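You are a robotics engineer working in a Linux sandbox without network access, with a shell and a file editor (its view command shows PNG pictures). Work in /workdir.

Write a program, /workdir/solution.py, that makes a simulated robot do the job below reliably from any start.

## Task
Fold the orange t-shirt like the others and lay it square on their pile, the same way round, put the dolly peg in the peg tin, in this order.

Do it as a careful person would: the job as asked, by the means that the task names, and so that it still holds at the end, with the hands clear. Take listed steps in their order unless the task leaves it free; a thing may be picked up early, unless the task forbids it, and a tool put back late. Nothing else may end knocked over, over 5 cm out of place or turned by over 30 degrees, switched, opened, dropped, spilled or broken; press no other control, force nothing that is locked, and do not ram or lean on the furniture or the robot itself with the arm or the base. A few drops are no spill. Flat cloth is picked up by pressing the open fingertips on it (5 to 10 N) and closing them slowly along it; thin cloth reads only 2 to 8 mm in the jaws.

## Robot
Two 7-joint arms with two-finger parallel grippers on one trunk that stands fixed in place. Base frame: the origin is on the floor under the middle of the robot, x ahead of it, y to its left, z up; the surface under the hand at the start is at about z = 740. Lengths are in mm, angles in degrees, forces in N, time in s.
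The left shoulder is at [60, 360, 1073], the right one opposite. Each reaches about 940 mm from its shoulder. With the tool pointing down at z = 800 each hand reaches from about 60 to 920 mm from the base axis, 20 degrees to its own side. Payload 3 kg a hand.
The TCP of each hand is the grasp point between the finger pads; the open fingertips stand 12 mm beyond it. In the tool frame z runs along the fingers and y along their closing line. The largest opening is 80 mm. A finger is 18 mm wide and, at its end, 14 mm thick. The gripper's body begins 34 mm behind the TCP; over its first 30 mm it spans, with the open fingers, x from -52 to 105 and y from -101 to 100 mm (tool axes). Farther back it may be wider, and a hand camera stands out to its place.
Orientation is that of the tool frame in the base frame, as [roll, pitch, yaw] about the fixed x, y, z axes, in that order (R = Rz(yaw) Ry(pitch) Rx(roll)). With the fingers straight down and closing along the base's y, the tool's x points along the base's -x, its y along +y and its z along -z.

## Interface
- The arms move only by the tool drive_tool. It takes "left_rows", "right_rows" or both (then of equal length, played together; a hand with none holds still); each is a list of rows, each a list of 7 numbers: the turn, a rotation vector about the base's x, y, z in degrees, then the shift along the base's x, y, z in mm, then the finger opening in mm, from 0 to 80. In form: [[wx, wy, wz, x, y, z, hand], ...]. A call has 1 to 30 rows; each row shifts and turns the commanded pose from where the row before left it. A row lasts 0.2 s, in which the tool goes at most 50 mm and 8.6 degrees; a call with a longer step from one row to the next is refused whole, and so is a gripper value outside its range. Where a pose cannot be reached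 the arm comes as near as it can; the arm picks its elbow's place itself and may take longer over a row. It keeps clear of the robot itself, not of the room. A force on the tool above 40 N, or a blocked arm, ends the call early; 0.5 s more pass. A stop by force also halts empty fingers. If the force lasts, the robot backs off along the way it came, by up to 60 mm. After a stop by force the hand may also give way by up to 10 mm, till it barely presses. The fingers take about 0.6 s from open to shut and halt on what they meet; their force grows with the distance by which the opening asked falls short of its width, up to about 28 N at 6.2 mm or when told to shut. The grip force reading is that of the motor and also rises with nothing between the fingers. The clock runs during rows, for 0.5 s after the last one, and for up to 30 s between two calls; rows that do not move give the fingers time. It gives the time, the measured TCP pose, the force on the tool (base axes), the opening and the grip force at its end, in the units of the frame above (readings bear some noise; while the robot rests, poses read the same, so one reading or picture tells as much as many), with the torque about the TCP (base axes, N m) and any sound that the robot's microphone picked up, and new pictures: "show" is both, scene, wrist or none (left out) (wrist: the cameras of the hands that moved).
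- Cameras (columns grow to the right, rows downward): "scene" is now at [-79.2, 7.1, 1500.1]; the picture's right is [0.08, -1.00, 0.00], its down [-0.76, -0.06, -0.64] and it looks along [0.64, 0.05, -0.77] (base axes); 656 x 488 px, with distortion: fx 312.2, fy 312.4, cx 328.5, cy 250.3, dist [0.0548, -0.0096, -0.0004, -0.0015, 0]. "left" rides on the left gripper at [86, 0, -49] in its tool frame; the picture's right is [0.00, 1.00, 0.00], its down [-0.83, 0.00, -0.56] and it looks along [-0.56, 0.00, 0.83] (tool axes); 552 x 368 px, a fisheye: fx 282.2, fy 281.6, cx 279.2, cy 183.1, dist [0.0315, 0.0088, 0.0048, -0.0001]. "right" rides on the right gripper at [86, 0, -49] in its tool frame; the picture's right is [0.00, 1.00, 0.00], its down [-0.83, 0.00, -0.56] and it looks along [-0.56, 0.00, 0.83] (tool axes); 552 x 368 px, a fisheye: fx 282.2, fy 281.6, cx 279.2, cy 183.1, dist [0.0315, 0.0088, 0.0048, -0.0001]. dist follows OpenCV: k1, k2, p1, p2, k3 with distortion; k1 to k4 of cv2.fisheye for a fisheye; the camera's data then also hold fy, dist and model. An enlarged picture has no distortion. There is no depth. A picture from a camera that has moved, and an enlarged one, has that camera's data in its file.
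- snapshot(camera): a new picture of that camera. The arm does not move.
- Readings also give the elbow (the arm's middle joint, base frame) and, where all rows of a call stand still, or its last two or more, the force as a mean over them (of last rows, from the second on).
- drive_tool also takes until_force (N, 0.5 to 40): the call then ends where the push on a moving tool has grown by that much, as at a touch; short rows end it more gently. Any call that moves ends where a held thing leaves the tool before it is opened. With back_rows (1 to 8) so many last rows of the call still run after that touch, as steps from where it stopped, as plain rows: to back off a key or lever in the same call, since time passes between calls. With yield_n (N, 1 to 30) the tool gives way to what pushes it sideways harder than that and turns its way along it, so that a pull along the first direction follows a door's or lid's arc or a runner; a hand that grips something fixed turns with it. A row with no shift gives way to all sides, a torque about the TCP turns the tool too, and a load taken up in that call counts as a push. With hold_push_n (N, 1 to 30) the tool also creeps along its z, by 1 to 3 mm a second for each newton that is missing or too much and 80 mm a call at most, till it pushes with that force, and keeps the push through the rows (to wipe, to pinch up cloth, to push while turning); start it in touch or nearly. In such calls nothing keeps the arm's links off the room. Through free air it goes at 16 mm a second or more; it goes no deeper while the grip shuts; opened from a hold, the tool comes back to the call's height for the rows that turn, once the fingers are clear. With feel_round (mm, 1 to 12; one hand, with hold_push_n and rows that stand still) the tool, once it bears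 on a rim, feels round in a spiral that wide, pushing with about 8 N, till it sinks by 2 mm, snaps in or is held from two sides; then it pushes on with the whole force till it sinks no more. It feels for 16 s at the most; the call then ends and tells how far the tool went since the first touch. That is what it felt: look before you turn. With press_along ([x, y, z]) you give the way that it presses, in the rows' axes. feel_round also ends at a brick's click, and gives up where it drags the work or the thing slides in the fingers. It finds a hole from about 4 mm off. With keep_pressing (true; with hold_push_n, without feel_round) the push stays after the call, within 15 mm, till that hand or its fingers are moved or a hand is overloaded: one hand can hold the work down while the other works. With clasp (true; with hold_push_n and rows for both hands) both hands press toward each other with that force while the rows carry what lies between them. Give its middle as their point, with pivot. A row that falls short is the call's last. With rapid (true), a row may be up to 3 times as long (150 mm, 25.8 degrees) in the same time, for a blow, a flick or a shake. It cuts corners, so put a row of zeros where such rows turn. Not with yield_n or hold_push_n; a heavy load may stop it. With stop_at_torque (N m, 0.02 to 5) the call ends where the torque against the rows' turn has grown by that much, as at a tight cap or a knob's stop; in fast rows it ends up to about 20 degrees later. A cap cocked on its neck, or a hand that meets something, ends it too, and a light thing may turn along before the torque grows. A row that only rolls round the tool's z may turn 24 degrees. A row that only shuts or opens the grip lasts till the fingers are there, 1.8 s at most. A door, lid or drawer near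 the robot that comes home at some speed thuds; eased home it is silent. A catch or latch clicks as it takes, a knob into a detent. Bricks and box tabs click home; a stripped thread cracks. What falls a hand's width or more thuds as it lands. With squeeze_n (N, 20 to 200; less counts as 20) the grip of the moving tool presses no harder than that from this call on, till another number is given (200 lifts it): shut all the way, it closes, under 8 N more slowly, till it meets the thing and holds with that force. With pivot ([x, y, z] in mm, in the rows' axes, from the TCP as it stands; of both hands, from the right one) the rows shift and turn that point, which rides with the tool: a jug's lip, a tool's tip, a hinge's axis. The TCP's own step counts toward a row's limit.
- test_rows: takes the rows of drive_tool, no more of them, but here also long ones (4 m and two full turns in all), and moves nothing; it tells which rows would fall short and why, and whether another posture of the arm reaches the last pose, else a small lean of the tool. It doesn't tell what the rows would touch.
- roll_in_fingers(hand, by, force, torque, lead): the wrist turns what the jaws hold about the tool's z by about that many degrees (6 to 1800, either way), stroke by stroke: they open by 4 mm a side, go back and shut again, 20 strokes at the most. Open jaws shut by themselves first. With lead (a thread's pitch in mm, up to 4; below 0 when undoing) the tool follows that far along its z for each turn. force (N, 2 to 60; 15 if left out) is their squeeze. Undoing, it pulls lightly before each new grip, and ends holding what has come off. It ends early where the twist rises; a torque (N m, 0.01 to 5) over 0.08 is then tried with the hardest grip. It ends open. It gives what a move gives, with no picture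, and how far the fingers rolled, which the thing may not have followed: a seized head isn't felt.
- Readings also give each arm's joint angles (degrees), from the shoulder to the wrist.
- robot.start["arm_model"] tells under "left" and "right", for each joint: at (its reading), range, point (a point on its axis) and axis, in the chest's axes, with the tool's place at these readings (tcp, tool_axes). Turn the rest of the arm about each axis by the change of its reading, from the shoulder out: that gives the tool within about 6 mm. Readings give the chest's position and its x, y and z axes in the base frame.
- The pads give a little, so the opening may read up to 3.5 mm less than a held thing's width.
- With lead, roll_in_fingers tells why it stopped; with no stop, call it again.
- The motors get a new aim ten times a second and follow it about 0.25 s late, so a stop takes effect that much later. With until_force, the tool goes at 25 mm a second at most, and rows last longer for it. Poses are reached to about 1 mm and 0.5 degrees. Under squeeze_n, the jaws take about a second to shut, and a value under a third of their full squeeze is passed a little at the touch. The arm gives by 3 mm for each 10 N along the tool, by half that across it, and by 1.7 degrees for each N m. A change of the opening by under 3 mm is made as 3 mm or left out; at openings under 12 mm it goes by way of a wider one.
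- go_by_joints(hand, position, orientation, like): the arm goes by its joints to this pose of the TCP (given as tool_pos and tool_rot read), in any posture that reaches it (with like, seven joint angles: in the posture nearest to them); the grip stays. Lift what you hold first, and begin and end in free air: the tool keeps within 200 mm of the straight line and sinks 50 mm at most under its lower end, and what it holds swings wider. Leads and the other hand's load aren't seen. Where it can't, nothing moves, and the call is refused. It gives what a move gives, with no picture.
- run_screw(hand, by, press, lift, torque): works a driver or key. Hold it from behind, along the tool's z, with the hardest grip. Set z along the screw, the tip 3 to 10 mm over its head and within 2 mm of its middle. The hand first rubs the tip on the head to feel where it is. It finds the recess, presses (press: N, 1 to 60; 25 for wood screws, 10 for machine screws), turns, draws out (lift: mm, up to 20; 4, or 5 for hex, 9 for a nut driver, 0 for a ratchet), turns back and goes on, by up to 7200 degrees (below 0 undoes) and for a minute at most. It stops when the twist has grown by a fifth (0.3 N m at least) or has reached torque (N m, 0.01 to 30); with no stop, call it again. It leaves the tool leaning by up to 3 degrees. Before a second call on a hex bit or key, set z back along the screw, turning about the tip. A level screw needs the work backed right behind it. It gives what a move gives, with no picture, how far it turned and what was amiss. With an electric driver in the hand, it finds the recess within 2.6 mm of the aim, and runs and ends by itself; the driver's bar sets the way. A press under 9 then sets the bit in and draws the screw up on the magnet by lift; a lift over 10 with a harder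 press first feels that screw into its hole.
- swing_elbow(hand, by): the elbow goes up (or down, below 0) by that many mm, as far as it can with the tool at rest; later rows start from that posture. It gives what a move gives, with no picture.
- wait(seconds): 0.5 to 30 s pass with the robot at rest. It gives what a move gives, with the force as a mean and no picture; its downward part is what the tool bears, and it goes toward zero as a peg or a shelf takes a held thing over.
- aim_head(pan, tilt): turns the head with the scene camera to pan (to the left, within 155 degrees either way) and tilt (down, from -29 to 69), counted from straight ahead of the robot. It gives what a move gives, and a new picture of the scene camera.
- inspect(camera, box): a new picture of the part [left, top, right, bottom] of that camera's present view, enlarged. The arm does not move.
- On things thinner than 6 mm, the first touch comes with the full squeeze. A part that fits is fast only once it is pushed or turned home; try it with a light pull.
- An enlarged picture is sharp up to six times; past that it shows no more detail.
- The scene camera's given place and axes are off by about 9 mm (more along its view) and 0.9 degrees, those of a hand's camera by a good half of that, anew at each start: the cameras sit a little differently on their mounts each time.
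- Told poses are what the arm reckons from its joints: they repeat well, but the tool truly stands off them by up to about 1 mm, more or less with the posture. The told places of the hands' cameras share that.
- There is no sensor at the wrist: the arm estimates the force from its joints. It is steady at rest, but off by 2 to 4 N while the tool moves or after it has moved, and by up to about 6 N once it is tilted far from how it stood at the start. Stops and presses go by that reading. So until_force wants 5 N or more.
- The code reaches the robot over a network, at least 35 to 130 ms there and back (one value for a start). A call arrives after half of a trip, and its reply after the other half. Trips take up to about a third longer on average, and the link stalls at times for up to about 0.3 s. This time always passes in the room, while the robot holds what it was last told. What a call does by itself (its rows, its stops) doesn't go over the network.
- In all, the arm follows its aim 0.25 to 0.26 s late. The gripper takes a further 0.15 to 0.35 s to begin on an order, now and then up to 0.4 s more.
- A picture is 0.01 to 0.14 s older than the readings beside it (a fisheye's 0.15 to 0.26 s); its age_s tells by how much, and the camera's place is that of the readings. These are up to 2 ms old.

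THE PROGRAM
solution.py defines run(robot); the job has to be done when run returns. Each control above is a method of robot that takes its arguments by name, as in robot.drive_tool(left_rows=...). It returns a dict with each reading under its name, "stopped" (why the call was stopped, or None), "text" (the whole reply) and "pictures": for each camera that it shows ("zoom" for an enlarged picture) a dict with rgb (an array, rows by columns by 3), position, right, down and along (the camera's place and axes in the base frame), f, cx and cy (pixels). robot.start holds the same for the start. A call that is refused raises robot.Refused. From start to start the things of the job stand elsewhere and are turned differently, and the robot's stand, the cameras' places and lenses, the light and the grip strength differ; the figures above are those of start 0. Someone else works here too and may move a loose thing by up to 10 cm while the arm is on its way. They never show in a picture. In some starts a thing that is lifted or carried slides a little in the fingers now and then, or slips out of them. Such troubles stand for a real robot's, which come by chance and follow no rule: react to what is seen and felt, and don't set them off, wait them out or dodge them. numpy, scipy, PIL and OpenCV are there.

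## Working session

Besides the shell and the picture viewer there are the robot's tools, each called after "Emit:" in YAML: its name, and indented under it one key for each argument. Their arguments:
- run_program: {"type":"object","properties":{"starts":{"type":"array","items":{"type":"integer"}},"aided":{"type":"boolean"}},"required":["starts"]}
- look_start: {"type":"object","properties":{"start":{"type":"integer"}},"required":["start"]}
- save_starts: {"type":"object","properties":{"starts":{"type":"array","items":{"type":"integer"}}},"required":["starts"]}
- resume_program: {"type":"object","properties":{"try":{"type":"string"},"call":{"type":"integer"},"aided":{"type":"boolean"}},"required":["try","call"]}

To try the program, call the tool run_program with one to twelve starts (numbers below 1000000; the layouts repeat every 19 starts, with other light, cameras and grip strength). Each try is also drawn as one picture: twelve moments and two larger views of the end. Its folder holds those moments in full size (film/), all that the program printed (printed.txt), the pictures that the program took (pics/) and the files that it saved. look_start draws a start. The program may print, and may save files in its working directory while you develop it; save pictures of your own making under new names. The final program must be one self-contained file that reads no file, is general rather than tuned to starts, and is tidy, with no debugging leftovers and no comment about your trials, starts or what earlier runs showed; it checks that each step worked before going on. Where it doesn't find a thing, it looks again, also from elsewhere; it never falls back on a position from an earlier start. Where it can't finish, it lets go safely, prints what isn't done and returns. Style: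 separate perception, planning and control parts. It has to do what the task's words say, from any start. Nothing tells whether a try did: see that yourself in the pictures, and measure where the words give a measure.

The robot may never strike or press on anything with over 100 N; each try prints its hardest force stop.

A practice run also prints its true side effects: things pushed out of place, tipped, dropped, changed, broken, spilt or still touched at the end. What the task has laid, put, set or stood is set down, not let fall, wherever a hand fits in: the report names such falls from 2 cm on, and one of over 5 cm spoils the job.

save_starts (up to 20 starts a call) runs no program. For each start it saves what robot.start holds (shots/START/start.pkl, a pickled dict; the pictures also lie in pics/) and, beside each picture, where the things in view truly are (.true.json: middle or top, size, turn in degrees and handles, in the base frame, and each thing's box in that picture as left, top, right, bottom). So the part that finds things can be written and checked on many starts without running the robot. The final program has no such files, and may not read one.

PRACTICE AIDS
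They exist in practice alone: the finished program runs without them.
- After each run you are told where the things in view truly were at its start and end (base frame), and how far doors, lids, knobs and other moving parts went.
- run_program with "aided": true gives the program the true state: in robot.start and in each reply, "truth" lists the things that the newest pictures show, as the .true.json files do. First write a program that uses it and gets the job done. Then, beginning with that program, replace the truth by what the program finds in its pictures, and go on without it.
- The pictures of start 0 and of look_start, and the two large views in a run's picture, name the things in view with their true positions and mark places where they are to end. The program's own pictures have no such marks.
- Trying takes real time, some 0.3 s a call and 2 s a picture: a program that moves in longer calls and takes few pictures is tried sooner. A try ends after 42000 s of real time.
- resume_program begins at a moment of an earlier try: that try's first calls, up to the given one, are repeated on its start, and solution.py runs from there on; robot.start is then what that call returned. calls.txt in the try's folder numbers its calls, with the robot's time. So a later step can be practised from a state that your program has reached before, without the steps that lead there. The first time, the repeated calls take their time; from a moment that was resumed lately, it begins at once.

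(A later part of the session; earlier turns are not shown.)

Emit:
run_program:
  starts: [212,213,214,215,216,217,222,223,224,225,226,227]
  aided: true

```text
start 212: the program ran to its end; ended at 285 s after 133 calls; force stops 0; side effects: none; picture: runs/031_start212/film.png
truly, at the start (base frame, mm): orange t-shirt middle [499.0, 87.0, 770.0], its own corners (two of the hem, then the upper outer ends) [[468.0, 99.0, 746.0], [461.0, 74.0, 746.0], [523.0, 0.0, 745.0], [397.0, 148.0, 745.0]], the middle of its top edge [508.0, 134.0, 745.0], 25% lying open; dolly peg middle [774.0, 2.0, 748.0], turned -132.0 degrees; peg tin top [745.0, -639.0, 744.0], turned -110.0 degrees; shallow laundry basket middle [488.0, 73.0, 765.0], turned -82.0 degrees; blue two-by-two brick middle [483.0, 301.0, 752.0], turned 87.0 degrees; yellow two-by-two brick middle [366.0, 270.0, 752.0], turned 94.0 degrees; clear blue two-by-two brick middle [486.0, 364.0, 752.0], turned -94.0 degrees; red two-by-four brick middle [545.0, 404.0, 752.0], turned 91.0 degrees; blue two-by-four brick middle [364.0, 346.0, 752.0], turned -91.0 degrees; black two-by-two brick middle [482.0, 423.0, 752.0], turned 94.0 degrees; yellow two-by-two brick middle [426.0, 421.0, 752.0], turned -92.0 degrees; yellow two-by-two brick middle [364.0, 421.0, 752.0], turned 86.0 degrees
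truly, at the end (base frame, mm): orange t-shirt middle [530.0, -320.0, 749.0], its own corners (two of the hem, then the upper outer ends) [[713.0, -215.0, 755.0], [736.0, -258.0, 753.0], [407.0, -314.0, 764.0], [458.0, -413.0, 752.0]], the middle of its top edge [352.0, -396.0, 742.0], 47% lying open; dolly peg middle [745.0, -639.0, 752.0], turned -108.0 degrees; peg tin top [745.0, -639.0, 744.0], turned -110.0 degrees; folded green t-shirt middle [446.0, -722.0, 771.0], turned -88.0 degrees; grey base plate middle [451.0, 577.0, 745.0], turned 90.0 degrees; yellow two-by-two brick middle [364.0, 421.0, 752.0], turned 86.0 degrees; folded red t-shirt middle [456.0, -718.0, 750.0], turned -91.0 degrees; yellow two-by-two brick middle [426.0, 421.0, 752.0], turned -92.0 degrees; black two-by-two brick middle [482.0, 423.0, 752.0], turned 94.0 degrees; blue two-by-four brick middle [364.0, 346.0, 752.0], turned -91.0 degrees; clear blue two-by-two brick middle [486.0, 364.0, 752.0], turned -94.0 degrees; red two-by-four brick middle [545.0, 404.0, 752.0], turned 91.0 degrees
Setback: the shirt could not be pinched with both hands
Not done: the orange shirt does not lie neatly folded on the pile

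start 213: the program ran to its end; ended at 292 s after 142 calls; force stops 0; side effects: none; picture: runs/031_start213/film.png
truly, at the start (base frame, mm): orange t-shirt middle [424.0, 53.0, 770.0], its own corners (two of the hem, then the upper outer ends) [[396.0, 70.0, 746.0], [385.0, 47.0, 746.0], [434.0, -36.0, 745.0], [335.0, 131.0, 745.0]], the middle of its top edge [441.0, 99.0, 745.0], 25% lying open; dolly peg middle [650.0, -79.0, 748.0], turned -1.0 degrees; peg tin top [698.0, -648.0, 744.0], turned -93.0 degrees; shallow laundry basket middle [411.0, 41.0, 765.0], turned -91.0 degrees; blue two-by-two brick middle [433.0, 251.0, 752.0], turned 87.0 degrees; yellow two-by-two brick middle [316.0, 220.0, 752.0], turned 94.0 degrees; clear blue two-by-two brick middle [436.0, 314.0, 752.0], turned -94.0 degrees; folded green t-shirt middle [401.0, -739.0, 771.0], turned -87.0 degrees; folded red t-shirt middle [412.0, -734.0, 750.0], turned -89.0 degrees; blue two-by-four brick middle [314.0, 296.0, 752.0], turned -91.0 degrees; red two-by-four brick middle [495.0, 354.0, 752.0], turned 91.0 degrees
truly, at the end (base frame, mm): orange t-shirt middle [487.0, -375.0, 749.0], its own corners (two of the hem, then the upper outer ends) [[658.0, -253.0, 759.0], [683.0, -280.0, 753.0], [388.0, -384.0, 766.0], [436.0, -468.0, 760.0]], the middle of its top edge [322.0, -479.0, 742.0], 46% lying open; dolly peg middle [698.0, -646.0, 752.0], turned 87.0 degrees; peg tin top [698.0, -648.0, 744.0], turned -93.0 degrees; folded green t-shirt middle [401.0, -739.0, 771.0], turned -87.0 degrees; grey base plate middle [401.0, 527.0, 745.0], turned 90.0 degrees; folded red t-shirt middle [412.0, -734.0, 750.0], turned -89.0 degrees; yellow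 two-by-two brick middle [314.0, 370.0, 752.0], turned 86.0 degrees; yellow two-by-two brick middle [376.0, 371.0, 752.0], turned -92.0 degrees; black two-by-two brick middle [432.0, 373.0, 752.0], turned 94.0 degrees; blue two-by-four brick middle [314.0, 296.0, 752.0], turned -91.0 degrees; red two-by-four brick middle [495.0, 354.0, 752.0], turned 91.0 degrees; clear blue two-by-two brick middle [436.0, 314.0, 752.0], turned -94.0 degrees
Setback: the shirt could not be pinched with both hands
Not done: the orange shirt does not lie neatly folded on the pile
Setback: the fingers have missed the peg

start 214: the program ran to its end; ended at 414 s after 196 calls; force stops 0; side effects: none; picture: runs/031_start214/film.png
truly, at the start (base frame, mm): orange t-shirt middle [421.0, 205.0, 770.0], its own corners (two of the hem, then the upper outer ends) [[396.0, 225.0, 746.0], [382.0, 204.0, 746.0], [420.0, 115.0, 745.0], [343.0, 293.0, 745.0]], the middle of its top edge [444.0, 248.0, 745.0], 24% lying open; dolly peg middle [602.0, 137.0, 748.0], turned -119.0 degrees; peg tin top [629.0, -454.0, 744.0], turned -100.0 degrees; shallow laundry basket middle [407.0, 195.0, 765.0], turned -99.0 degrees; blue two-by-two brick middle [433.0, 451.0, 752.0], turned 87.0 degrees; clear blue two-by-two brick middle [436.0, 514.0, 752.0], turned -94.0 degrees; yellow two-by-two brick middle [316.0, 420.0, 752.0], turned 94.0 degrees; red two-by-four brick middle [495.0, 554.0, 752.0], turned 91.0 degrees; blue two-by-four brick middle [314.0, 496.0, 752.0], turned -91.0 degrees; black two-by-two brick middle [432.0, 573.0, 752.0], turned 94.0 degrees; yellow two-by-two brick middle [376.0, 571.0, 752.0], turned -92.0 degrees
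truly, at the end (base frame, mm): orange t-shirt middle [384.0, -560.0, 797.0], its own corners (two of the hem, then the upper outer ends) [[450.0, -556.0, 789.0], [461.0, -601.0, 792.0], [419.0, -578.0, 787.0], [360.0, -488.0, 793.0]], the middle of its top edge [500.0, -557.0, 783.0], 26% lying open; dolly peg middle [629.0, -455.0, 752.0], turned -98.0 degrees; peg tin top [629.0, -454.0, 744.0], turned -100.0 degrees; folded green t-shirt middle [399.0, -563.0, 771.0], turned -92.0 degrees; yellow two-by-two brick middle [314.0, 570.0, 752.0], turned 86.0 degrees; yellow two-by-two brick middle [376.0, 571.0, 752.0], turned -92.0 degrees; blue two-by-four brick middle [314.0, 496.0, 752.0], turned -91.0 degrees; folded red t-shirt middle [409.0, -562.0, 750.0], turned -95.0 degrees; black two-by-two brick middle [432.0, 573.0, 752.0], turned 94.0 degrees; clear blue two-by-two brick middle [436.0, 514.0, 752.0], turned -94.0 degrees; grey base plate middle [401.0, 727.0, 745.0], turned 90.0 degrees; yellow two-by-two brick middle [316.0, 420.0, 752.0], turned 94.0 degrees; blue two-by-two brick middle [433.0, 451.0, 752.0], turned 87.0 degrees; red two-by-four brick middle [495.0, 554.0, 752.0], turned 91.0 degrees
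Setback: stopped in row 15 (right hand): the held thing left the tool; the commanded pose is now the measured one

start 215: the program ran to its end; ended at 398 s after 188 calls; force stops 0; side effects: none; picture: runs/031_start215/film.png
truly, at the start (base frame, mm): orange t-shirt middle [565.0, 412.0, 770.0], its own corners (two of the hem, then the upper outer ends) [[535.0, 426.0, 746.0], [527.0, 402.0, 746.0], [585.0, 324.0, 745.0], [468.0, 479.0, 745.0]], the middle of its top edge [577.0, 459.0, 745.0], 25% lying open; dolly peg middle [760.0, 419.0, 748.0], turned 105.0 degrees; peg tin top [856.0, -358.0, 744.0], turned -79.0 degrees; shallow laundry basket middle [553.0, 399.0, 765.0], turned -85.0 degrees; yellow two-by-two brick middle [466.0, 569.0, 752.0], turned 94.0 degrees; blue two-by-two brick middle [583.0, 601.0, 752.0], turned 87.0 degrees; blue two-by-four brick middle [464.0, 646.0, 752.0], turned -91.0 degrees; folded green t-shirt middle [540.0, -402.0, 771.0], turned -88.0 degrees; folded red t-shirt middle [551.0, -397.0, 750.0], turned -90.0 degrees
truly, at the end (base frame, mm): orange t-shirt middle [525.0, -402.0, 797.0], its own corners (two of the hem, then the upper outer ends) [[602.0, -345.0, 787.0], [614.0, -432.0, 790.0], [479.0, -434.0, 786.0], [491.0, -382.0, 794.0]], the middle of its top edge [642.0, -401.0, 784.0], 25% lying open; dolly peg middle [856.0, -356.0, 752.0], turned 101.0 degrees; peg tin top [856.0, -359.0, 744.0], turned -79.0 degrees; yellow two-by-two brick middle [466.0, 569.0, 752.0], turned 94.0 degrees; blue two-by-four brick middle [464.0, 646.0, 752.0], turned -91.0 degrees; yellow two-by-two brick middle [464.0, 720.0, 752.0], turned 86.0 degrees; yellow two-by-two brick middle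 [526.0, 721.0, 752.0], turned -92.0 degrees; blue two-by-two brick middle [583.0, 601.0, 752.0], turned 87.0 degrees; folded green t-shirt middle [540.0, -402.0, 771.0], turned -88.0 degrees; clear blue two-by-two brick middle [586.0, 664.0, 752.0], turned -94.0 degrees; black two-by-two brick middle [582.0, 723.0, 752.0], turned 94.0 degrees; folded red t-shirt middle [551.0, -397.0, 750.0], turned -90.0 degrees; shallow laundry basket middle [553.0, 399.0, 765.0], turned -85.0 degrees
Setback: stopped in row 13 (left hand): the held thing left the tool; the commanded pose is now the measured one

start 216: the program did not end by itself; ended at 241 s after 111 calls; force stops 0; side effects: none; picture: runs/031_start216/film.png
truly, at the start (base frame, mm): orange t-shirt middle [542.0, 218.0, 770.0], its own corners (two of the hem, then the upper outer ends) [[512.0, 230.0, 746.0], [504.0, 205.0, 746.0], [566.0, 131.0, 745.0], [441.0, 280.0, 745.0]], the middle of its top edge [551.0, 265.0, 745.0], 25% lying open; dolly peg middle [803.0, 256.0, 748.0], turned -41.0 degrees; peg tin top [763.0, -512.0, 744.0], turned -63.0 degrees; shallow laundry basket middle [531.0, 204.0, 765.0], turned -82.0 degrees; blue two-by-two brick middle [533.0, 451.0, 752.0], turned 87.0 degrees; yellow two-by-two brick middle [416.0, 420.0, 752.0], turned 94.0 degrees; clear blue two-by-two brick middle [536.0, 514.0, 752.0], turned -94.0 degrees; blue two-by-four brick middle [414.0, 496.0, 752.0], turned -91.0 degrees; red two-by-four brick middle [595.0, 554.0, 752.0], turned 91.0 degrees; black two-by-two brick middle [532.0, 573.0, 752.0], turned 94.0 degrees; yellow two-by-two brick middle [476.0, 571.0, 752.0], turned -92.0 degrees
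truly, at the end (base frame, mm): orange t-shirt middle [586.0, -159.0, 751.0], its own corners (two of the hem, then the upper outer ends) [[777.0, -86.0, 755.0], [783.0, -154.0, 757.0], [525.0, -210.0, 765.0], [501.0, -161.0, 762.0]], the middle of its top edge [394.0, -209.0, 742.0], 46% lying open; dolly peg middle [803.0, 256.0, 748.0], turned -41.0 degrees; peg tin top [763.0, -512.0, 744.0], turned -63.0 degrees; yellow two-by-two brick middle [414.0, 571.0, 752.0], turned 86.0 degrees; blue two-by-four brick middle [414.0, 496.0, 752.0], turned -91.0 degrees; yellow two-by-two brick middle [476.0, 571.0, 752.0], turned -92.0 degrees; yellow two-by-two brick middle [416.0, 420.0, 752.0], turned 94.0 degrees; black two-by-two brick middle [532.0, 573.0, 752.0], turned 94.0 degrees; grey base plate middle [501.0, 727.0, 745.0], turned 90.0 degrees; clear blue two-by-two brick middle [536.0, 514.0, 752.0], turned -94.0 degrees; blue two-by-two brick middle [533.0, 451.0, 752.0], turned 87.0 degrees; red two-by-four brick middle [595.0, 554.0, 752.0], turned 91.0 degrees

start 217: the program ran to its end; ended at 429 s after 210 calls; force stops 0; side effects: none; picture: runs/031_start217/film.png
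truly, at the start (base frame, mm): orange t-shirt middle [494.0, 347.0, 770.0], its own corners (two of the hem, then the upper outer ends) [[461.0, 349.0, 746.0], [462.0, 323.0, 746.0], [545.0, 273.0, 745.0], [378.0, 373.0, 745.0]], the middle of its top edge [487.0, 395.0, 745.0], 25% lying open; dolly peg middle [754.0, 283.0, 748.0], turned -119.0 degrees; peg tin top [770.0, -360.0, 744.0], turned -61.0 degrees; shallow laundry basket middle [488.0, 330.0, 765.0], turned -63.0 degrees; blue two-by-two brick middle [483.0, 601.0, 752.0], turned 87.0 degrees; folded green t-shirt middle [446.0, -371.0, 771.0], turned -90.0 degrees; folded red t-shirt middle [456.0, -368.0, 750.0], turned -92.0 degrees; peg tin middle [770.0, -360.0, 755.0], turned -61.0 degrees; yellow two-by-two brick middle [366.0, 569.0, 752.0], turned 94.0 degrees; clear blue two-by-two brick middle [486.0, 664.0, 752.0], turned -94.0 degrees; red two-by-four brick middle [546.0, 704.0, 752.0], turned 91.0 degrees; leaflet middle [986.0, -175.0, 873.0], turned 90.0 degrees; blue two-by-four brick middle [364.0, 646.0, 752.0], turned -91.0 degrees
truly, at the end (base frame, mm): orange t-shirt middle [433.0, -365.0, 797.0], its own corners (two of the hem, then the upper outer ends) [[515.0, -296.0, 791.0], [517.0, -386.0, 795.0], [432.0, -304.0, 806.0], [446.0, -320.0, 792.0]], the middle of its top edge [540.0, -389.0, 788.0], 25% lying open; dolly peg middle [771.0, -360.0, 752.0], turned -60.0 degrees; peg tin top [770.0, -360.0, 744.0], turned -61.0 degrees; yellow two-by-two brick middle [366.0, 569.0, 752.0], turned 94.0 degrees; blue two-by-four brick middle [364.0, 646.0, 752.0], turned -91.0 degrees; yellow two-by-two brick middle [364.0, 720.0, 752.0], turned 86.0 degrees; yellow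 two-by-two brick middle [426.0, 721.0, 752.0], turned -92.0 degrees; blue two-by-two brick middle [483.0, 601.0, 752.0], turned 87.0 degrees; clear blue two-by-two brick middle [486.0, 664.0, 752.0], turned -94.0 degrees; black two-by-two brick middle [482.0, 723.0, 752.0], turned 94.0 degrees; folded green t-shirt middle [446.0, -371.0, 771.0], turned -90.0 degrees; red two-by-four brick middle [546.0, 704.0, 752.0], turned 91.0 degrees; folded red t-shirt middle [456.0, -368.0, 750.0], turned -93.0 degrees; grey base plate middle [451.0, 877.0, 745.0], turned 90.0 degrees
Setback: the shirt does not lie square on the pile
Not done: the orange shirt does not lie neatly folded on the pile

start 222: the program ran to its end; ended at 393 s after 193 calls; force stops 0; side effects: none; picture: runs/031_start222/film.png
truly, at the start (base frame, mm): orange t-shirt middle [420.0, 314.0, 770.0], its own corners (two of the hem, then the upper outer ends) [[390.0, 328.0, 746.0], [382.0, 303.0, 746.0], [440.0, 226.0, 745.0], [322.0, 381.0, 745.0]], the middle of its top edge [432.0, 361.0, 745.0], 25% lying open; dolly peg middle [608.0, 197.0, 748.0], turned 19.0 degrees; peg tin top [681.0, -466.0, 744.0], turned -74.0 degrees; shallow laundry basket middle [408.0, 301.0, 765.0], turned -85.0 degrees; blue two-by-two brick middle [433.0, 551.0, 752.0], turned 87.0 degrees; clear blue two-by-two brick middle [436.0, 614.0, 752.0], turned -94.0 degrees; yellow two-by-two brick middle [316.0, 520.0, 752.0], turned 94.0 degrees; red two-by-four brick middle [495.0, 654.0, 752.0], turned 91.0 degrees; blue two-by-four brick middle [314.0, 596.0, 752.0], turned -91.0 degrees; black two-by-two brick middle [432.0, 673.0, 752.0], turned 94.0 degrees; folded green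 t-shirt middle [400.0, -451.0, 771.0], turned -89.0 degrees; folded red t-shirt middle [410.0, -447.0, 750.0], turned -92.0 degrees
truly, at the end (base frame, mm): orange t-shirt middle [387.0, -454.0, 796.0], its own corners (two of the hem, then the upper outer ends) [[477.0, -383.0, 792.0], [477.0, -496.0, 784.0], [341.0, -503.0, 808.0], [367.0, -400.0, 794.0]], the middle of its top edge [490.0, -496.0, 787.0], 27% lying open; dolly peg middle [680.0, -465.0, 752.0], turned -75.0 degrees; peg tin top [681.0, -466.0, 744.0], turned -74.0 degrees; blue two-by-four brick middle [314.0, 596.0, 752.0], turned -91.0 degrees; yellow two-by-two brick middle [314.0, 670.0, 752.0], turned 86.0 degrees; yellow two-by-two brick middle [316.0, 520.0, 752.0], turned 94.0 degrees; yellow two-by-two brick middle [376.0, 671.0, 752.0], turned -92.0 degrees; clear blue two-by-two brick middle [436.0, 614.0, 752.0], turned -94.0 degrees; blue two-by-two brick middle [433.0, 551.0, 752.0], turned 87.0 degrees; folded green t-shirt middle [400.0, -451.0, 771.0], turned -89.0 degrees; black two-by-two brick middle [432.0, 673.0, 752.0], turned 94.0 degrees; folded red t-shirt middle [410.0, -447.0, 750.0], turned -92.0 degrees; red two-by-four brick middle [495.0, 654.0, 752.0], turned 91.0 degrees; grey base plate middle [401.0, 827.0, 745.0], turned 90.0 degrees; shallow laundry basket middle [408.0, 301.0, 765.0], turned -85.0 degrees
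Setback: the shirt does not lie square on the pile
Not done: the orange shirt does not lie neatly folded on the pile

start 223: the program ran to its end; ended at 500 s after 221 calls; force stops 0; side effects: none; picture: runs/031_start223/film.png
truly, at the start (base frame, mm): orange t-shirt middle [512.0, 417.0, 770.0], its own corners (two of the hem, then the upper outer ends) [[483.0, 431.0, 746.0], [474.0, 407.0, 746.0], [530.0, 328.0, 745.0], [417.0, 486.0, 745.0]], the middle of its top edge [525.0, 464.0, 745.0], 25% lying open; dolly peg middle [734.0, 360.0, 748.0], turned -137.0 degrees; peg tin top [705.0, -448.0, 744.0], turned -105.0 degrees; shallow laundry basket middle [500.0, 403.0, 765.0], turned -86.0 degrees; blue two-by-two brick middle [483.0, 601.0, 752.0], turned 87.0 degrees; folded green t-shirt middle [443.0, -421.0, 771.0], turned -87.0 degrees
truly, at the end (base frame, mm): orange t-shirt middle [423.0, -412.0, 794.0], its own corners (two of the hem, then the upper outer ends) [[519.0, -367.0, 786.0], [519.0, -466.0, 790.0], [419.0, -399.0, 792.0], [372.0, -388.0, 786.0]], the middle of its top edge [537.0, -372.0, 790.0], 28% lying open; dolly peg middle [706.0, -449.0, 752.0], turned -106.0 degrees; peg tin top [705.0, -448.0, 744.0], turned -105.0 degrees; yellow two-by-two brick middle [366.0, 570.0, 752.0], turned 94.0 degrees; blue two-by-four brick middle [364.0, 646.0, 752.0], turned -91.0 degrees; yellow two-by-two brick middle [364.0, 721.0, 752.0], turned 86.0 degrees; yellow two-by-two brick middle [426.0, 721.0, 752.0], turned -92.0 degrees; blue two-by-two brick middle [483.0, 601.0, 752.0], turned 87.0 degrees; clear blue two-by-two brick middle [486.0, 664.0, 752.0], turned -94.0 degrees; folded green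 t-shirt middle [443.0, -421.0, 771.0], turned -87.0 degrees; black two-by-two brick middle [482.0, 723.0, 752.0], turned 94.0 degrees; folded red t-shirt middle [454.0, -415.0, 750.0], turned -90.0 degrees; red two-by-four brick middle [545.0, 704.0, 752.0], turned 91.0 degrees; shallow laundry basket middle [500.0, 403.0, 765.0], turned -86.0 degrees; grey base plate middle [451.0, 877.0, 745.0], turned 90.0 degrees
Setback: the shirt does not lie square on the pile
Not done: the orange shirt does not lie neatly folded on the pile

start 224: the program ran to its end; ended at 383 s after 177 calls; force stops 0; side effects: none; picture: runs/031_start224/film.png
truly, at the start (base frame, mm): orange t-shirt middle [542.0, 176.0, 770.0], its own corners (two of the hem, then the upper outer ends) [[513.0, 193.0, 746.0], [503.0, 169.0, 746.0], [554.0, 87.0, 745.0], [450.0, 251.0, 745.0]], the middle of its top edge [558.0, 222.0, 745.0], 25% lying open; dolly peg middle [736.0, 169.0, 748.0], turned 68.0 degrees; peg tin top [693.0, -548.0, 744.0], turned -60.0 degrees; shallow laundry basket middle [529.0, 164.0, 765.0], turned -89.0 degrees; blue two-by-two brick middle [483.0, 401.0, 752.0], turned 87.0 degrees; clear blue two-by-two brick middle [486.0, 464.0, 752.0], turned -94.0 degrees; yellow two-by-two brick middle [366.0, 370.0, 752.0], turned 94.0 degrees; red two-by-four brick middle [545.0, 504.0, 752.0], turned 91.0 degrees; black two-by-two brick middle [482.0, 523.0, 752.0], turned 94.0 degrees; blue two-by-four brick middle [364.0, 446.0, 752.0], turned -91.0 degrees; leaflet middle [986.0, -375.0, 873.0], turned 90.0 degrees; peg tin middle [693.0, -548.0, 755.0], turned -60.0 degrees; yellow two-by-two brick middle [426.0, 521.0, 752.0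], turned -92.0 degrees
truly, at the end (base frame, mm): orange t-shirt middle [549.0, -178.0, 749.0], its own corners (two of the hem, then the upper outer ends) [[745.0, -123.0, 746.0], [765.0, -151.0, 754.0], [430.0, -165.0, 762.0], [459.0, -164.0, 756.0]], the middle of its top edge [353.0, -242.0, 742.0], 50% lying open; dolly peg middle [574.0, -143.0, 754.0], turned 66.0 degrees; peg tin top [693.0, -548.0, 744.0], turned -60.0 degrees; folded green t-shirt middle [439.0, -624.0, 771.0], turned -89.0 degrees; yellow two-by-two brick middle [364.0, 521.0, 752.0], turned 86.0 degrees; folded red t-shirt middle [449.0, -620.0, 750.0], turned -91.0 degrees; yellow two-by-two brick middle [426.0, 521.0, 752.0], turned -92.0 degrees; blue two-by-four brick middle [364.0, 446.0, 752.0], turned -91.0 degrees; grey base plate middle [451.0, 677.0, 745.0], turned 90.0 degrees; black two-by-two brick middle [482.0, 523.0, 752.0], turned 94.0 degrees; clear blue two-by-two brick middle [486.0, 464.0, 752.0], turned -94.0 degrees; yellow two-by-two brick middle [366.0, 370.0, 752.0], turned 94.0 degrees; red two-by-four brick middle [545.0, 504.0, 752.0], turned 91.0 degrees; blue two-by-two brick middle [483.0, 401.0, 752.0], turned 87.0 degrees
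Setback: the shirt could not be pinched with both hands
Not done: the orange shirt does not lie neatly folded on the pile
Setback: the dolly peg is not in sight
Setback: the dolly peg is not in sight
Setback: the dolly peg is not in sight
Setback: the dolly peg is not in sight
Not done: the dolly peg is not in its tin

start 225: the program ran to its end; ended at 272 s after 130 calls; force stops 0; side effects: none; picture: runs/031_start225/film.png
truly, at the start (base frame, mm): orange t-shirt middle [451.0, 109.0, 770.0], its own corners (two of the hem, then the upper outer ends) [[434.0, 137.0, 746.0], [413.0, 121.0, 746.0], [419.0, 25.0, 745.0], [406.0, 219.0, 745.0]], the middle of its top edge [487.0, 142.0, 745.0], 25% lying open; dolly peg middle [722.0, 54.0, 748.0], turned -114.0 degrees; peg tin top [652.0, -534.0, 744.0], turned -114.0 degrees; shallow laundry basket middle [434.0, 104.0, 765.0], turned -118.0 degrees; blue two-by-two brick middle [433.0, 351.0, 752.0], turned 87.0 degrees; clear blue two-by-two brick middle [436.0, 414.0, 752.0], turned -94.0 degrees; red two-by-four brick middle [496.0, 454.0, 752.0], turned 91.0 degrees; yellow two-by-two brick middle [316.0, 319.0, 752.0], turned 94.0 degrees; black two-by-two brick middle [432.0, 473.0, 752.0], turned 94.0 degrees
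truly, at the end (base frame, mm): orange t-shirt middle [500.0, -243.0, 750.0], its own corners (two of the hem, then the upper outer ends) [[679.0, -150.0, 748.0], [700.0, -191.0, 755.0], [442.0, -207.0, 773.0], [389.0, -256.0, 754.0]], the middle of its top edge [362.0, -383.0, 742.0], 48% lying open; dolly peg middle [655.0, -535.0, 752.0], turned -115.0 degrees; peg tin top [654.0, -537.0, 744.0], turned -115.0 degrees; folded green t-shirt middle [388.0, -663.0, 771.0], turned -90.0 degrees; folded red t-shirt middle [398.0, -659.0, 750.0], turned -92.0 degrees; grey base plate middle [401.0, 627.0, 745.0], turned 90.0 degrees; yellow two-by-two brick middle [314.0, 470.0, 752.0], turned 86.0 degrees; yellow two-by-two brick middle [376.0, 471.0, 752.0], turned -92.0 degrees; black two-by-two brick middle [432.0, 473.0, 752.0], turned 94.0 degrees; blue two-by-four brick middle [314.0, 396.0, 752.0], turned -91.0 degrees; clear blue two-by-two brick middle [436.0, 414.0, 752.0], turned -94.0 degrees; red two-by-four brick middle [496.0, 454.0, 752.0], turned 91.0 degrees; yellow two-by-two brick middle [316.0, 319.0, 752.0], turned 94.0 degrees; blue two-by-two brick middle [433.0, 351.0, 752.0], turned 87.0 degrees
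Setback: the shirt could not be pinched with both hands
Not done: the orange shirt does not lie neatly folded on the pile

start 226: the program ran to its end; ended at 655 s after 294 calls; force stops 0; side effects: none; picture: runs/031_start226/film.png
truly, at the start (base frame, mm): orange t-shirt middle [417.0, 445.0, 770.0], its own corners (two of the hem, then the upper outer ends) [[390.0, 463.0, 746.0], [378.0, 440.0, 746.0], [422.0, 355.0, 745.0], [331.0, 526.0, 745.0]], the middle of its top edge [436.0, 489.0, 745.0], 25% lying open; dolly peg middle [681.0, 451.0, 748.0], turned -121.0 degrees; peg tin top [669.0, -223.0, 744.0], turned -60.0 degrees; shallow laundry basket middle [403.0, 433.0, 765.0], turned -94.0 degrees; peg tin middle [669.0, -223.0, 755.0], turned -60.0 degrees; yellow two-by-two brick middle [316.0, 669.0, 752.0], turned 94.0 degrees; blue two-by-two brick middle [433.0, 701.0, 752.0], turned 87.0 degrees; leaflet middle [936.0, -75.0, 873.0], turned 90.0 degrees; folded green t-shirt middle [393.0, -282.0, 771.0], turned -86.0 degrees; blue two-by-four brick middle [314.0, 746.0, 752.0], turned -91.0 degrees; folded red t-shirt middle [405.0, -275.0, 750.0], turned -89.0 degrees
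truly, at the end (base frame, mm): orange t-shirt middle [376.0, -284.0, 796.0], its own corners (two of the hem, then the upper outer ends) [[458.0, -253.0, 792.0], [479.0, -290.0, 796.0], [349.0, -309.0, 786.0], [348.0, -254.0, 787.0]], the middle of its top edge [491.0, -294.0, 793.0], 25% lying open; dolly peg middle [598.0, 428.0, 748.0], turned -126.0 degrees; peg tin top [669.0, -223.0, 744.0], turned -60.0 degrees; yellow two-by-two brick middle [316.0, 669.0, 752.0], turned 94.0 degrees; blue two-by-four brick middle [314.0, 746.0, 752.0], turned -91.0 degrees; blue two-by-two brick middle [433.0, 701.0, 752.0], turned 87.0 degrees; shallow laundry basket middle [403.0, 433.0, 765.0], turned -94.0 degrees; clear blue two-by-two brick middle [436.0, 764.0, 752.0], turned -94.0 degrees; yellow two-by-two brick middle [314.0, 820.0, 752.0], turned 86.0 degrees; yellow two-by-two brick middle [376.0, 821.0, 752.0], turned -92.0 degrees; black two-by-two brick middle [432.0, 823.0, 752.0], turned 94.0 degrees; red two-by-four brick middle [496.0, 804.0, 752.0], turned 91.0 degrees; folded green t-shirt middle [393.0, -282.0, 771.0], turned -86.0 degrees
Setback: the fingers have missed the peg
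Setback: the dolly peg is not in sight
Setback: the dolly peg is not in sight
Setback: the dolly peg is not in sight
Setback: the dolly peg is not in sight
Not done: the dolly peg is not in its tin

start 227: the program ran to its end; ended at 479 s after 230 calls; force stops 0; side effects: none; picture: runs/031_start227/film.png
truly, at the start (base frame, mm): orange t-shirt middle [523.0, 339.0, 770.0], its own corners (two of the hem, then the upper outer ends) [[494.0, 353.0, 746.0], [484.0, 329.0, 746.0], [540.0, 250.0, 745.0], [428.0, 409.0, 745.0]], the middle of its top edge [536.0, 385.0, 745.0], 25% lying open; dolly peg middle [700.0, 282.0, 748.0], turned -138.0 degrees; peg tin top [785.0, -486.0, 744.0], turned -111.0 degrees; shallow laundry basket middle [511.0, 326.0, 765.0], turned -87.0 degrees; yellow two-by-two brick middle [416.0, 520.0, 752.0], turned 94.0 degrees; blue two-by-two brick middle [533.0, 551.0, 752.0], turned 87.0 degrees; blue two-by-four brick middle [414.0, 596.0, 752.0], turned -91.0 degrees; clear blue two-by-two brick middle [536.0, 614.0, 752.0], turned -94.0 degrees; red two-by-four brick middle [595.0, 654.0, 752.0], turned 91.0 degrees; yellow two-by-two brick middle [476.0, 671.0, 752.0], turned -92.0 degrees; black two-by-two brick middle [532.0, 673.0, 752.0], turned 94.0 degrees; yellow two-by-two brick middle [414.0, 671.0, 752.0], turned 86.0 degrees
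truly, at the end (base frame, mm): orange t-shirt middle [486.0, -452.0, 796.0], its own corners (two of the hem, then the upper outer ends) [[566.0, -404.0, 789.0], [565.0, -488.0, 797.0], [457.0, -430.0, 786.0], [491.0, -411.0, 787.0]], the middle of its top edge [602.0, -462.0, 783.0], 27% lying open; dolly peg middle [784.0, -486.0, 752.0], turned -109.0 degrees; peg tin top [785.0, -486.0, 744.0], turned -111.0 degrees; blue two-by-four brick middle [414.0, 596.0, 752.0], turned -91.0 degrees; yellow two-by-two brick middle [414.0, 671.0, 752.0], turned 86.0 degrees; yellow two-by-two brick middle [416.0, 520.0, 752.0], turned 94.0 degrees; yellow two-by-two brick middle [476.0, 671.0, 752.0], turned -92.0 degrees; folded green t-shirt middle [504.0, -450.0, 771.0], turned -90.0 degrees; clear blue two-by-two brick middle [536.0, 614.0, 752.0], turned -94.0 degrees; blue two-by-two brick middle [533.0, 551.0, 752.0], turned 87.0 degrees; black two-by-two brick middle [532.0, 673.0, 752.0], turned 94.0 degrees; folded red t-shirt middle [514.0, -447.0, 750.0], turned -93.0 degrees; red two-by-four brick middle [595.0, 654.0, 752.0], turned 91.0 degrees; grey base plate middle [501.0, 827.0, 745.0], turned 90.0 degrees
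Setback: the shirt does not lie square on the pile
Not done: the orange shirt does not lie neatly folded on the pile
Setback: stopped in row 9 (right hand): the held thing left the tool; the commanded pose is now the measured one
```

```bash
cd /workdir && tail -12 runs/031_start216/printed.txt | cut -c1-200; for s in 212 213 224 225 216; do echo == $s; grep -B3 -A5 "^STRIP" runs/031_start$s/log.txt | grep -v "^PEG\|Not done" | cut -c1-200; done; python dev/key.py 031 230 214 215 217 222 223 226 227; grep VARIANT runs/031*/log.txt | cut -c15-18,34- | tr '\n' ' '
```

```text
== 212
  COLLAR [347, -399] 23 2.4
  SIDES [347, -399] 21.6 [[87, 87, 89, 92, 88], [80, 80, 77, 74, 74]] None
  SLAB [545, -313] 22.6 [435, 169] 0.917
STRIP
PRINT Setback: the shirt could not be pinched with both hands
t=241/1326 look.look.travel r[767, -588, 1040, 75, 6, 24] f[2, 0, 0] w79.9 g0 
LOOK 11 call 112 [[713, -215, 755], [736, -258, 753], [407, -314, 764], [458, -413, 752]] [352, -396, 742] 0.47 781.0
== 213
  COLLAR [315, -476] 26 4.2
  SIDES [315, -476] 29.3 [[78, 81, 83, 84, 89], [74, 75, 77, 75, 75]] None
  SLAB [501, -365] 30.1 [441, 164] 0.900
STRIP
PRINT Setback: the shirt could not be pinched with both hands
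t=238/1498 look.look.travel r[735, -606, 1040, 60, 12, 21] f[1, -2, 0] w79.7 g0 
LOOK 11 call 112 [[658, -253, 759], [683, -280, 753], [388, -384, 766], [436, -468, 760]] [322, -479, 742] 0.46 780.0
== 224
  COLLAR [354, -246] 16 5.0
  SIDES [354, -246] 17.6 [[73, 90, 100, 98, 84], [89, 80, 83, 82, 87]] None
  SLAB [559, -176] 18.7 [442, 191] 0.838
STRIP
PRINT Setback: the shirt could not be pinched with both hands
t=234/1272 look.look.travel r[743, -510, 1040, 45, 17, 17] f[-1, -1, 0] w79.6 g0 
LOOK 11 call 111 [[745, -123, 746], [765, -151, 754], [429, -165, 762], [459, -165, 756]] [353, -242, 742] 0.5 774.0
== 225
  COLLAR [327, -322] 16 4.4
  SIDES [327, -322] 22.8 [[91, 95, 92, 88, 87], [81, 84, 84, 87, 81]] None
  SLAB [513, -240] 21.7 [420, 178] 0.907
STRIP
PRINT Setback: the shirt could not be pinched with both hands
t=232/1330 look.look.travel r[715, -528, 1040, 15, 23, 7] f[0, 2, -1] w79.5 g0 
LOOK 11 call 110 [[679, -150, 748], [700, -191, 755], [442, -207, 773], [389, -256, 754]] [362, -383, 742] 0.48 783.0
== 216
212/ B 213/ B 214/ B 215/ B 216/ B 217/ C 222/ C 223/ C 224/ B 225/ C 226/ B 227/ C 
```

View /workdir/pics/a.png

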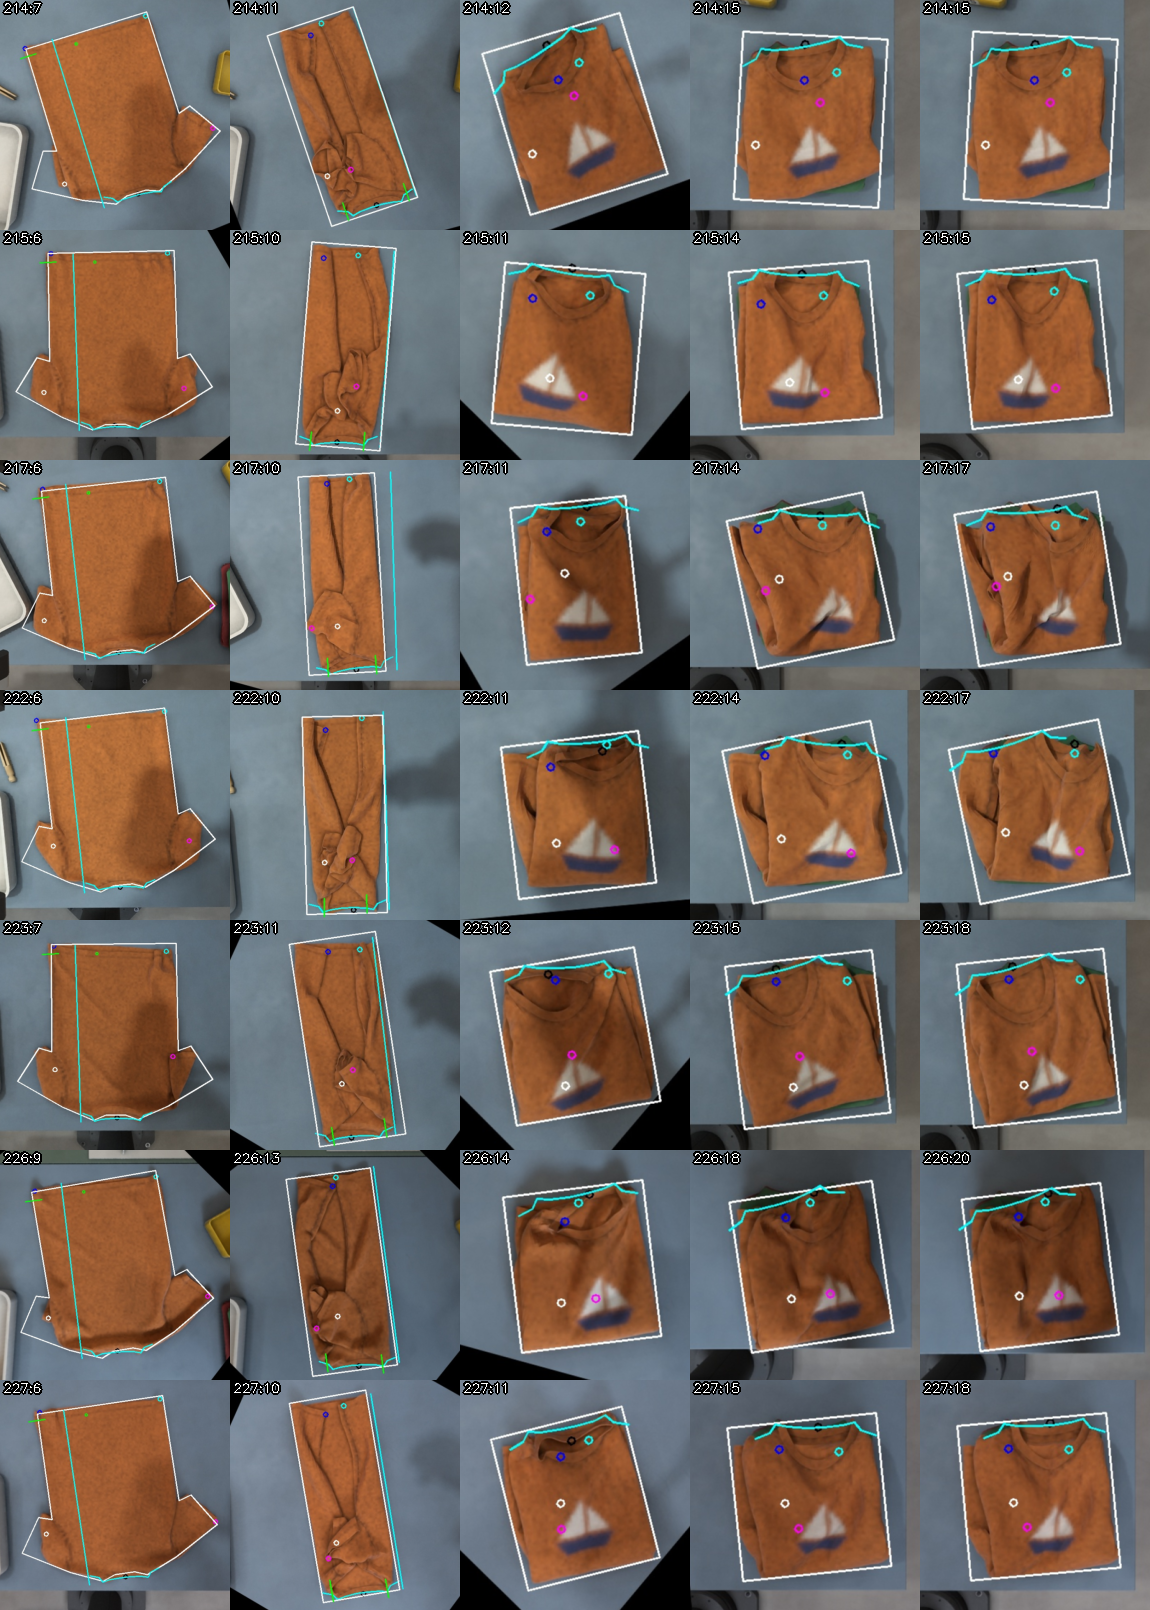

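```bash
cd /workdir && ls runs/031_start216 | tr '\n' ' '; tail -5 runs/031_start216/calls.txt | cut -c1-200; tail -8 runs/031_start216/log.txt | cut -c1-200; for s in 214 215 217 222 223 226 227; do echo == $s; grep -A16 "^STRIP" runs/031_start$s/log.txt | grep "pinch.pinch \|halve.carry\|SHORT\|FOLD" | sed 's/put_shirt_on_pile.//; s/ f\[[^]]*\]//g; s/^t=[0-9/]* //' | cut -c1-170; done; free -g
```

```text
calls.txt film film.png log.txt map.png o01.jpg o01.pkl o02.jpg o02.pkl o03.jpg o03.pkl o04.jpg o04.pkl o05.jpg o05.pkl o06.jpg o06.pkl o07.jpg o07.pkl o08.jpg o08.pkl o09.jpg o09.pkl pics printed.txt solution.py survey.pkl 107 234.5 s drive_tool
108 236.1 s drive_tool
109 239.2 s go_by_joints
110 240.4 s drive_tool
111 240.5 s inspect
  SIDES [391, -208] 10.8 [[89, 90, 92, 91, 88], [150, 179, 158, 89, 75]] ([95, -179], [106, -6])
t=226/1201 pinch.pinch.travel r[530, -354, 761, 56, 5, 4] f[0, 1, 2] w39.6 g0 
t=230/1241 turn_over.pinch.pinch r[518, -346, 755, 56, 5, 4] f[2, -2, 6] w4.2 g45 
t=232/1283 fold_sides.turn_over.carry r[496, -194, 776, 11, -1, 10] f[1, -2, 1] w4.0 g45 
t=233/1301 fold_sides.turn_over.release r[496, -194, 775, 11, -1, 10] f[0, -2, 1] w25.0 g0 
t=234/1317 fold_sides.turn_over.release r[491, -170, 842, 11, -1, 10] f[2, -1, -1] w25.0 g0 
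t=236/1328 look.travel.rise r[490, -171, 1030, 11, -1, 10] f[1, -2, -1] w80.0 g0 
t=240/1331 fold_sides.look.travel r[662, -183, 1180, -15, 23, -6] f[1, 0, -2] w80.0 g0 
== 214
  SHORT left [-3, 4, 92, 0, 0, 0] [61, 21, 1, 128, -7, 24, -3] gap 18 ['left hand out of reach, approached as far as the arm can: row 5 (row 5: the arm would meet the oth
  SHORT right [0, -1, 69, 0, 6, 2] [88, -50, -97, 162, -74, 47, -50] gap 18 ['left hand out of reach, approached as far as the arm can: row 5 (row 5: the arm would meet t
pinch_both.pinch.pinch l[345, -143, 756, -71, -6, 5] w5.8 g5 r[387, -272, 757, 109, -2, -7] w3.7 g25 
halve.carry l[659, -33, 776, -71, -3, 8] w3.4 g25 r[704, -161, 777, 109, 3, -8] w3.4 g25 
  FOLD [234, 199] full 0.831 bulge 11 collar 3.6 y24 creased 0.005 off [204, 446] 18.4 edge 489 ['its collar is not in the middle']
== 215
pinch_both.pinch.pinch l[448, 58, 756, -95, -4, 0] w3.0 g17 r[446, -58, 755, 85, -4, -6] w2.7 g22 
halve.carry l[806, 39, 776, -95, -3, 17] w3.0 g16 r[789, -77, 776, 86, -2, -15] w2.7 g23 
  FOLD [224, 196] full 0.820 bulge 11 collar 5.0 y6 creased 0.000 off [196, 375] -7.8 edge 398 []
== 217
pinch_both.pinch.pinch l[351, 19, 757, -87, -5, 6] w4.1 g34 r[357, -83, 757, 93, -4, -6] w7.8 g5 
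halve.carry l[690, 43, 779, -87, -1, 18] w3.8 g34 r[695, -60, 779, 93, 1, -18] w3.0 g32 
  FOLD [219, 161] full 0.898 bulge 5 collar 5.5 y-12 creased 0.027 off [176, 359] 4.9 edge 378 ['its size is wrong']
== 222
  SHORT left [-1, 0, 53, 0, 0, 0] [44, 16, 12, 152, 7, 0, -41] gap 17 ['left hand out of reach, approached as far as the arm can: row 6 (row 6: the arm would meet the oth
  SHORT right [0, 0, 44, 0, 1, 1] [6, 12, 45, 164, 48, -5, -91] gap 17 ['left hand out of reach, approached as far as the arm can: row 6 (row 6: the arm would meet the ot
pinch_both.pinch.pinch l[329, -22, 756, -89, -5, 12] w3.1 g10 r[336, -112, 758, 91, -4, -12] w2.0 g43 
halve.carry l[665, -15, 779, -89, 1, 18] w3.1 g9 r[661, -106, 779, 91, -1, -18] w2.0 g43 
  FOLD [212, 193] full 0.858 bulge 11 collar 4.4 y-24 creased 0.069 off [192, 395] 4.6 edge 411 ['its collar is not in the middle', 'it is not smooth']
== 223
pinch_both.pinch.pinch l[359, 31, 757, -82, -4, 0] w2.4 g9 r[377, -80, 756, 98, -3, -7] w7.6 g2 
halve.carry l[700, 77, 775, -82, -2, 14] w2.4 g9 r[716, -37, 775, 98, 2, -15] w3.6 g18 
  FOLD [217, 203] full 0.866 bulge 6 collar 4.2 y-2 creased 0.057 off [211, 411] 6.0 edge 433 ['its size is wrong', 'it is not smooth']
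== 226
pinch_both.pinch.pinch l[393, 136, 756, -82, -4, 0] w3.2 g12 r[389, 17, 756, 98, -4, -1] w2.0 g26 
halve.carry l[706, 171, 805, -83, -4, 14] w2.9 g12 r[743, 56, 776, 98, 3, -15] w2.0 g26 
  FOLD [218, 195] full 0.865 bulge 9 collar 4.3 y-4 creased 0.002 off [288, 372] 1.9 edge 384 []
== 227
pinch_both.pinch.pinch l[412, -17, 756, -80, -4, -1] w0.0 g4 r[421, -136, 756, 100, -4, -1] w3.4 g15 
pinch_both.pinch.pinch l[419, -18, 757, -80, -5, 5] w4.0 g34 
halve.carry l[739, 36, 775, -80, -4, 11] w4.0 g34 r[777, -78, 774, 100, 4, -12] w3.1 g14 
  FOLD [216, 188] full 0.874 bulge 7 collar 4.0 y-14 creased 0.012 off [181, 417] 13.2 edge 444 []
               total        used        free      shared  buff/cache   available
Mem:               3           0           3           0           0           3
Swap:              0           0           0
```

```bash
cd /workdir && dmesg 2>/dev/null | tail -3; cat /sys/fs/cgroup/memory.events 2>/dev/null; for r in $(ls runs | cut -c1-3 | uniq); do d=$(ls -d runs/${r}_* | head -1); echo "$r $(ls -d runs/${r}_* | wc -l) $(grep -o 'def [a-z_]*' $d/solution.py | cut -c5- | grep -i 'stack\|pile\|draw_up\|slide\|scoop\|lift\|transfer\|push\|shove\|hoist\|pack' | sort -u | tr '\n' ' ')"; done; tail -n 30 dev/t3.py dev/t4.py dev/t5.py dev/t6.py | cut -c1-220
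```

```text
002 1 
003 1 
004 4 
005 1 
006 1 
007 1 
008 1 
009 1 
010 1 
011 1 
012 1 
013 1 
014 1 
015 1 
016 1 
017 1 
018 1 
019 12 
020 8 
021 2 
022 2 
023 1 
024 1 
025 8 draw_up look_at_pile slide 
026 7 draw_up look_at_pile slide 
027 1 draw_up look_at_pile slide 
028 6 draw_up look_at_pile slide 
029 6 draw_up find_pile look_at_pile slide 
030 8 draw_up find_pile look_at_pile put_shirt_on_pile slide 
031 12 draw_up find_pile look_at_pile put_shirt_on_pile slide 
==> dev/t3.py <==
def run(robot):
    A, E = resumed(robot, CAL0)
    i = 0
    for lean, depth, y in ((0, 26, -100), (0, 48, 100), (1.5, 26, -20), (0, 26, 55), (1.5, 48, -60), (0, 34, 15), (1.5, 34, 120)):
        cloth = Cloth(E.look('right', np.array([450., 0]), 200, 744, height=330))
        o = cloth.outline[np.abs(cloth.outline[:, 1] - y) < 3]
        x = o[:, 0].min()
        A.jaws['right'] = 40.
        A.travel({'right': make_pose((x + depth - 20, y), 758, 90, (-lean, 0))})
        try:
            A.jaws['right'] = 0.
            A.drive({'right': [[0.] * 6 + [40]] * 4 + [[0, 0, 0, 16 / 5, 0, 0, 8 * k] for k in (4, 3, 2, 1, 0)]}, hold_push_n=7)
            print(lean, depth, A.reading['right_tool_pos'], A.reading['right_contact_force'], A.opening('right'))
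            p = A.pose('right')
            A.follow({'right': [p + (5, 0, 35, 0, 0, 0)]}, rest=1, show='wrist')
            i += 1; cv2.imwrite('w%d.jpg' % i, A.reading['pictures']['right']['rgb'][..., ::-1])
            A.follow({'right': [p + (-5, 0, 6, 0, 0, 0)]})
        except Setback as e:
            print(lean, depth, e)
        A.release({'right': 180})
    E.look('right', np.array([450., 0]), 200, 744, height=330)

==> dev/t4.py <==
SWING_LOG = 15
def run(robot):
    arms = Arms(Spy(robot)); eyes = Eyes(arms)
    arms.jaws = dict.fromkeys(HANDS, 40.0)
    for org, ang in (((290, -320), 15), ((290, -320), -10), ((520, -380), 53), ((300, -80), 0), ((700, -250), 0), ((330, 90), -10), ((550, -100), -70)):
        f = Frame(np.array(org, float), ang)
        pair = Pair(f, {h: within_wrist(h, f.origin, ang - 90 * SIDE[h]) for h in HANDS}, 330.)
        log('CASE', org, ang, [R(arm_gap({h: eased(h, p) for h, p in pair._replace(span=s).at(20, TABLE + 130).items()})) for s in (330, 224, 150)])
        try:
            arms.travel({h: eased(h, p) for h, p in pair.at(20, TABLE + 130).items()})
            arms.follow({h: [eased(h, p)] for h, p in pair._replace(span=120).at(20, TABLE + 130).items()}, step=8)
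            log('span', length((arms.pose('left') - arms.pose('right'))[:2]), 'gap', arm_gap({h: arms.pose(h) for h in HANDS}))
            arms.travel({})
        except Setback as e:
            log('setback', e, 'span', length((arms.pose('left') - arms.pose('right'))[:2]), 'gap', arm_gap({h: arms.pose(h) for h in HANDS}))

==> dev/t5.py <==
VARIANTS = [dict(hem_first=False, along=112, arch=0.5), dict(hem_first=False, along=112, arch=0.8), dict(hem_first=True, along=112, arch=0.65)]
def run(robot):
    arms = Arms(Spy(robot)); eyes = Eyes(arms); finder = LieFinder()
    k = int(robot.start['left_tool_pos'][0] * 10)
    table = now = eyes.survey()
    for i in range(2):
        V.update(VARIANTS[(k + i) % 3]); log('VARIANT', V)
        try:
            if i: now = eyes.survey()
            S = Spreading(arms, eyes, table, finder)
            Folding(arms, eyes, table, (225, 185)).fold_sides(*S.run(now.find('orange', (3e3, 3e5), 'shirt').mean(0)))
        except Setback as e:
            print('setback', e); log(traceback.format_exc())
            arms.release(dict.fromkeys(HANDS, 0), 60.)

==> dev/t6.py <==
def run(robot):
    b = Bench(Spy(robot))
    try:
        K = Stacking(b); F = Folding(b, K.pile.size + (8, 8))
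        strip = F.fold_sides(*Spreading(b).run(b.table.find_shirt()))
        log('STRIP'); package = F.halve(strip)
        log('PACKAGE'); K.run(package)
        log('STACKED'); PegPutting(b).run()
    except Setback as e:
        print('setback', e); log(traceback.format_exc())grep: runs/002_start1/solution.py: No such file or directory
```

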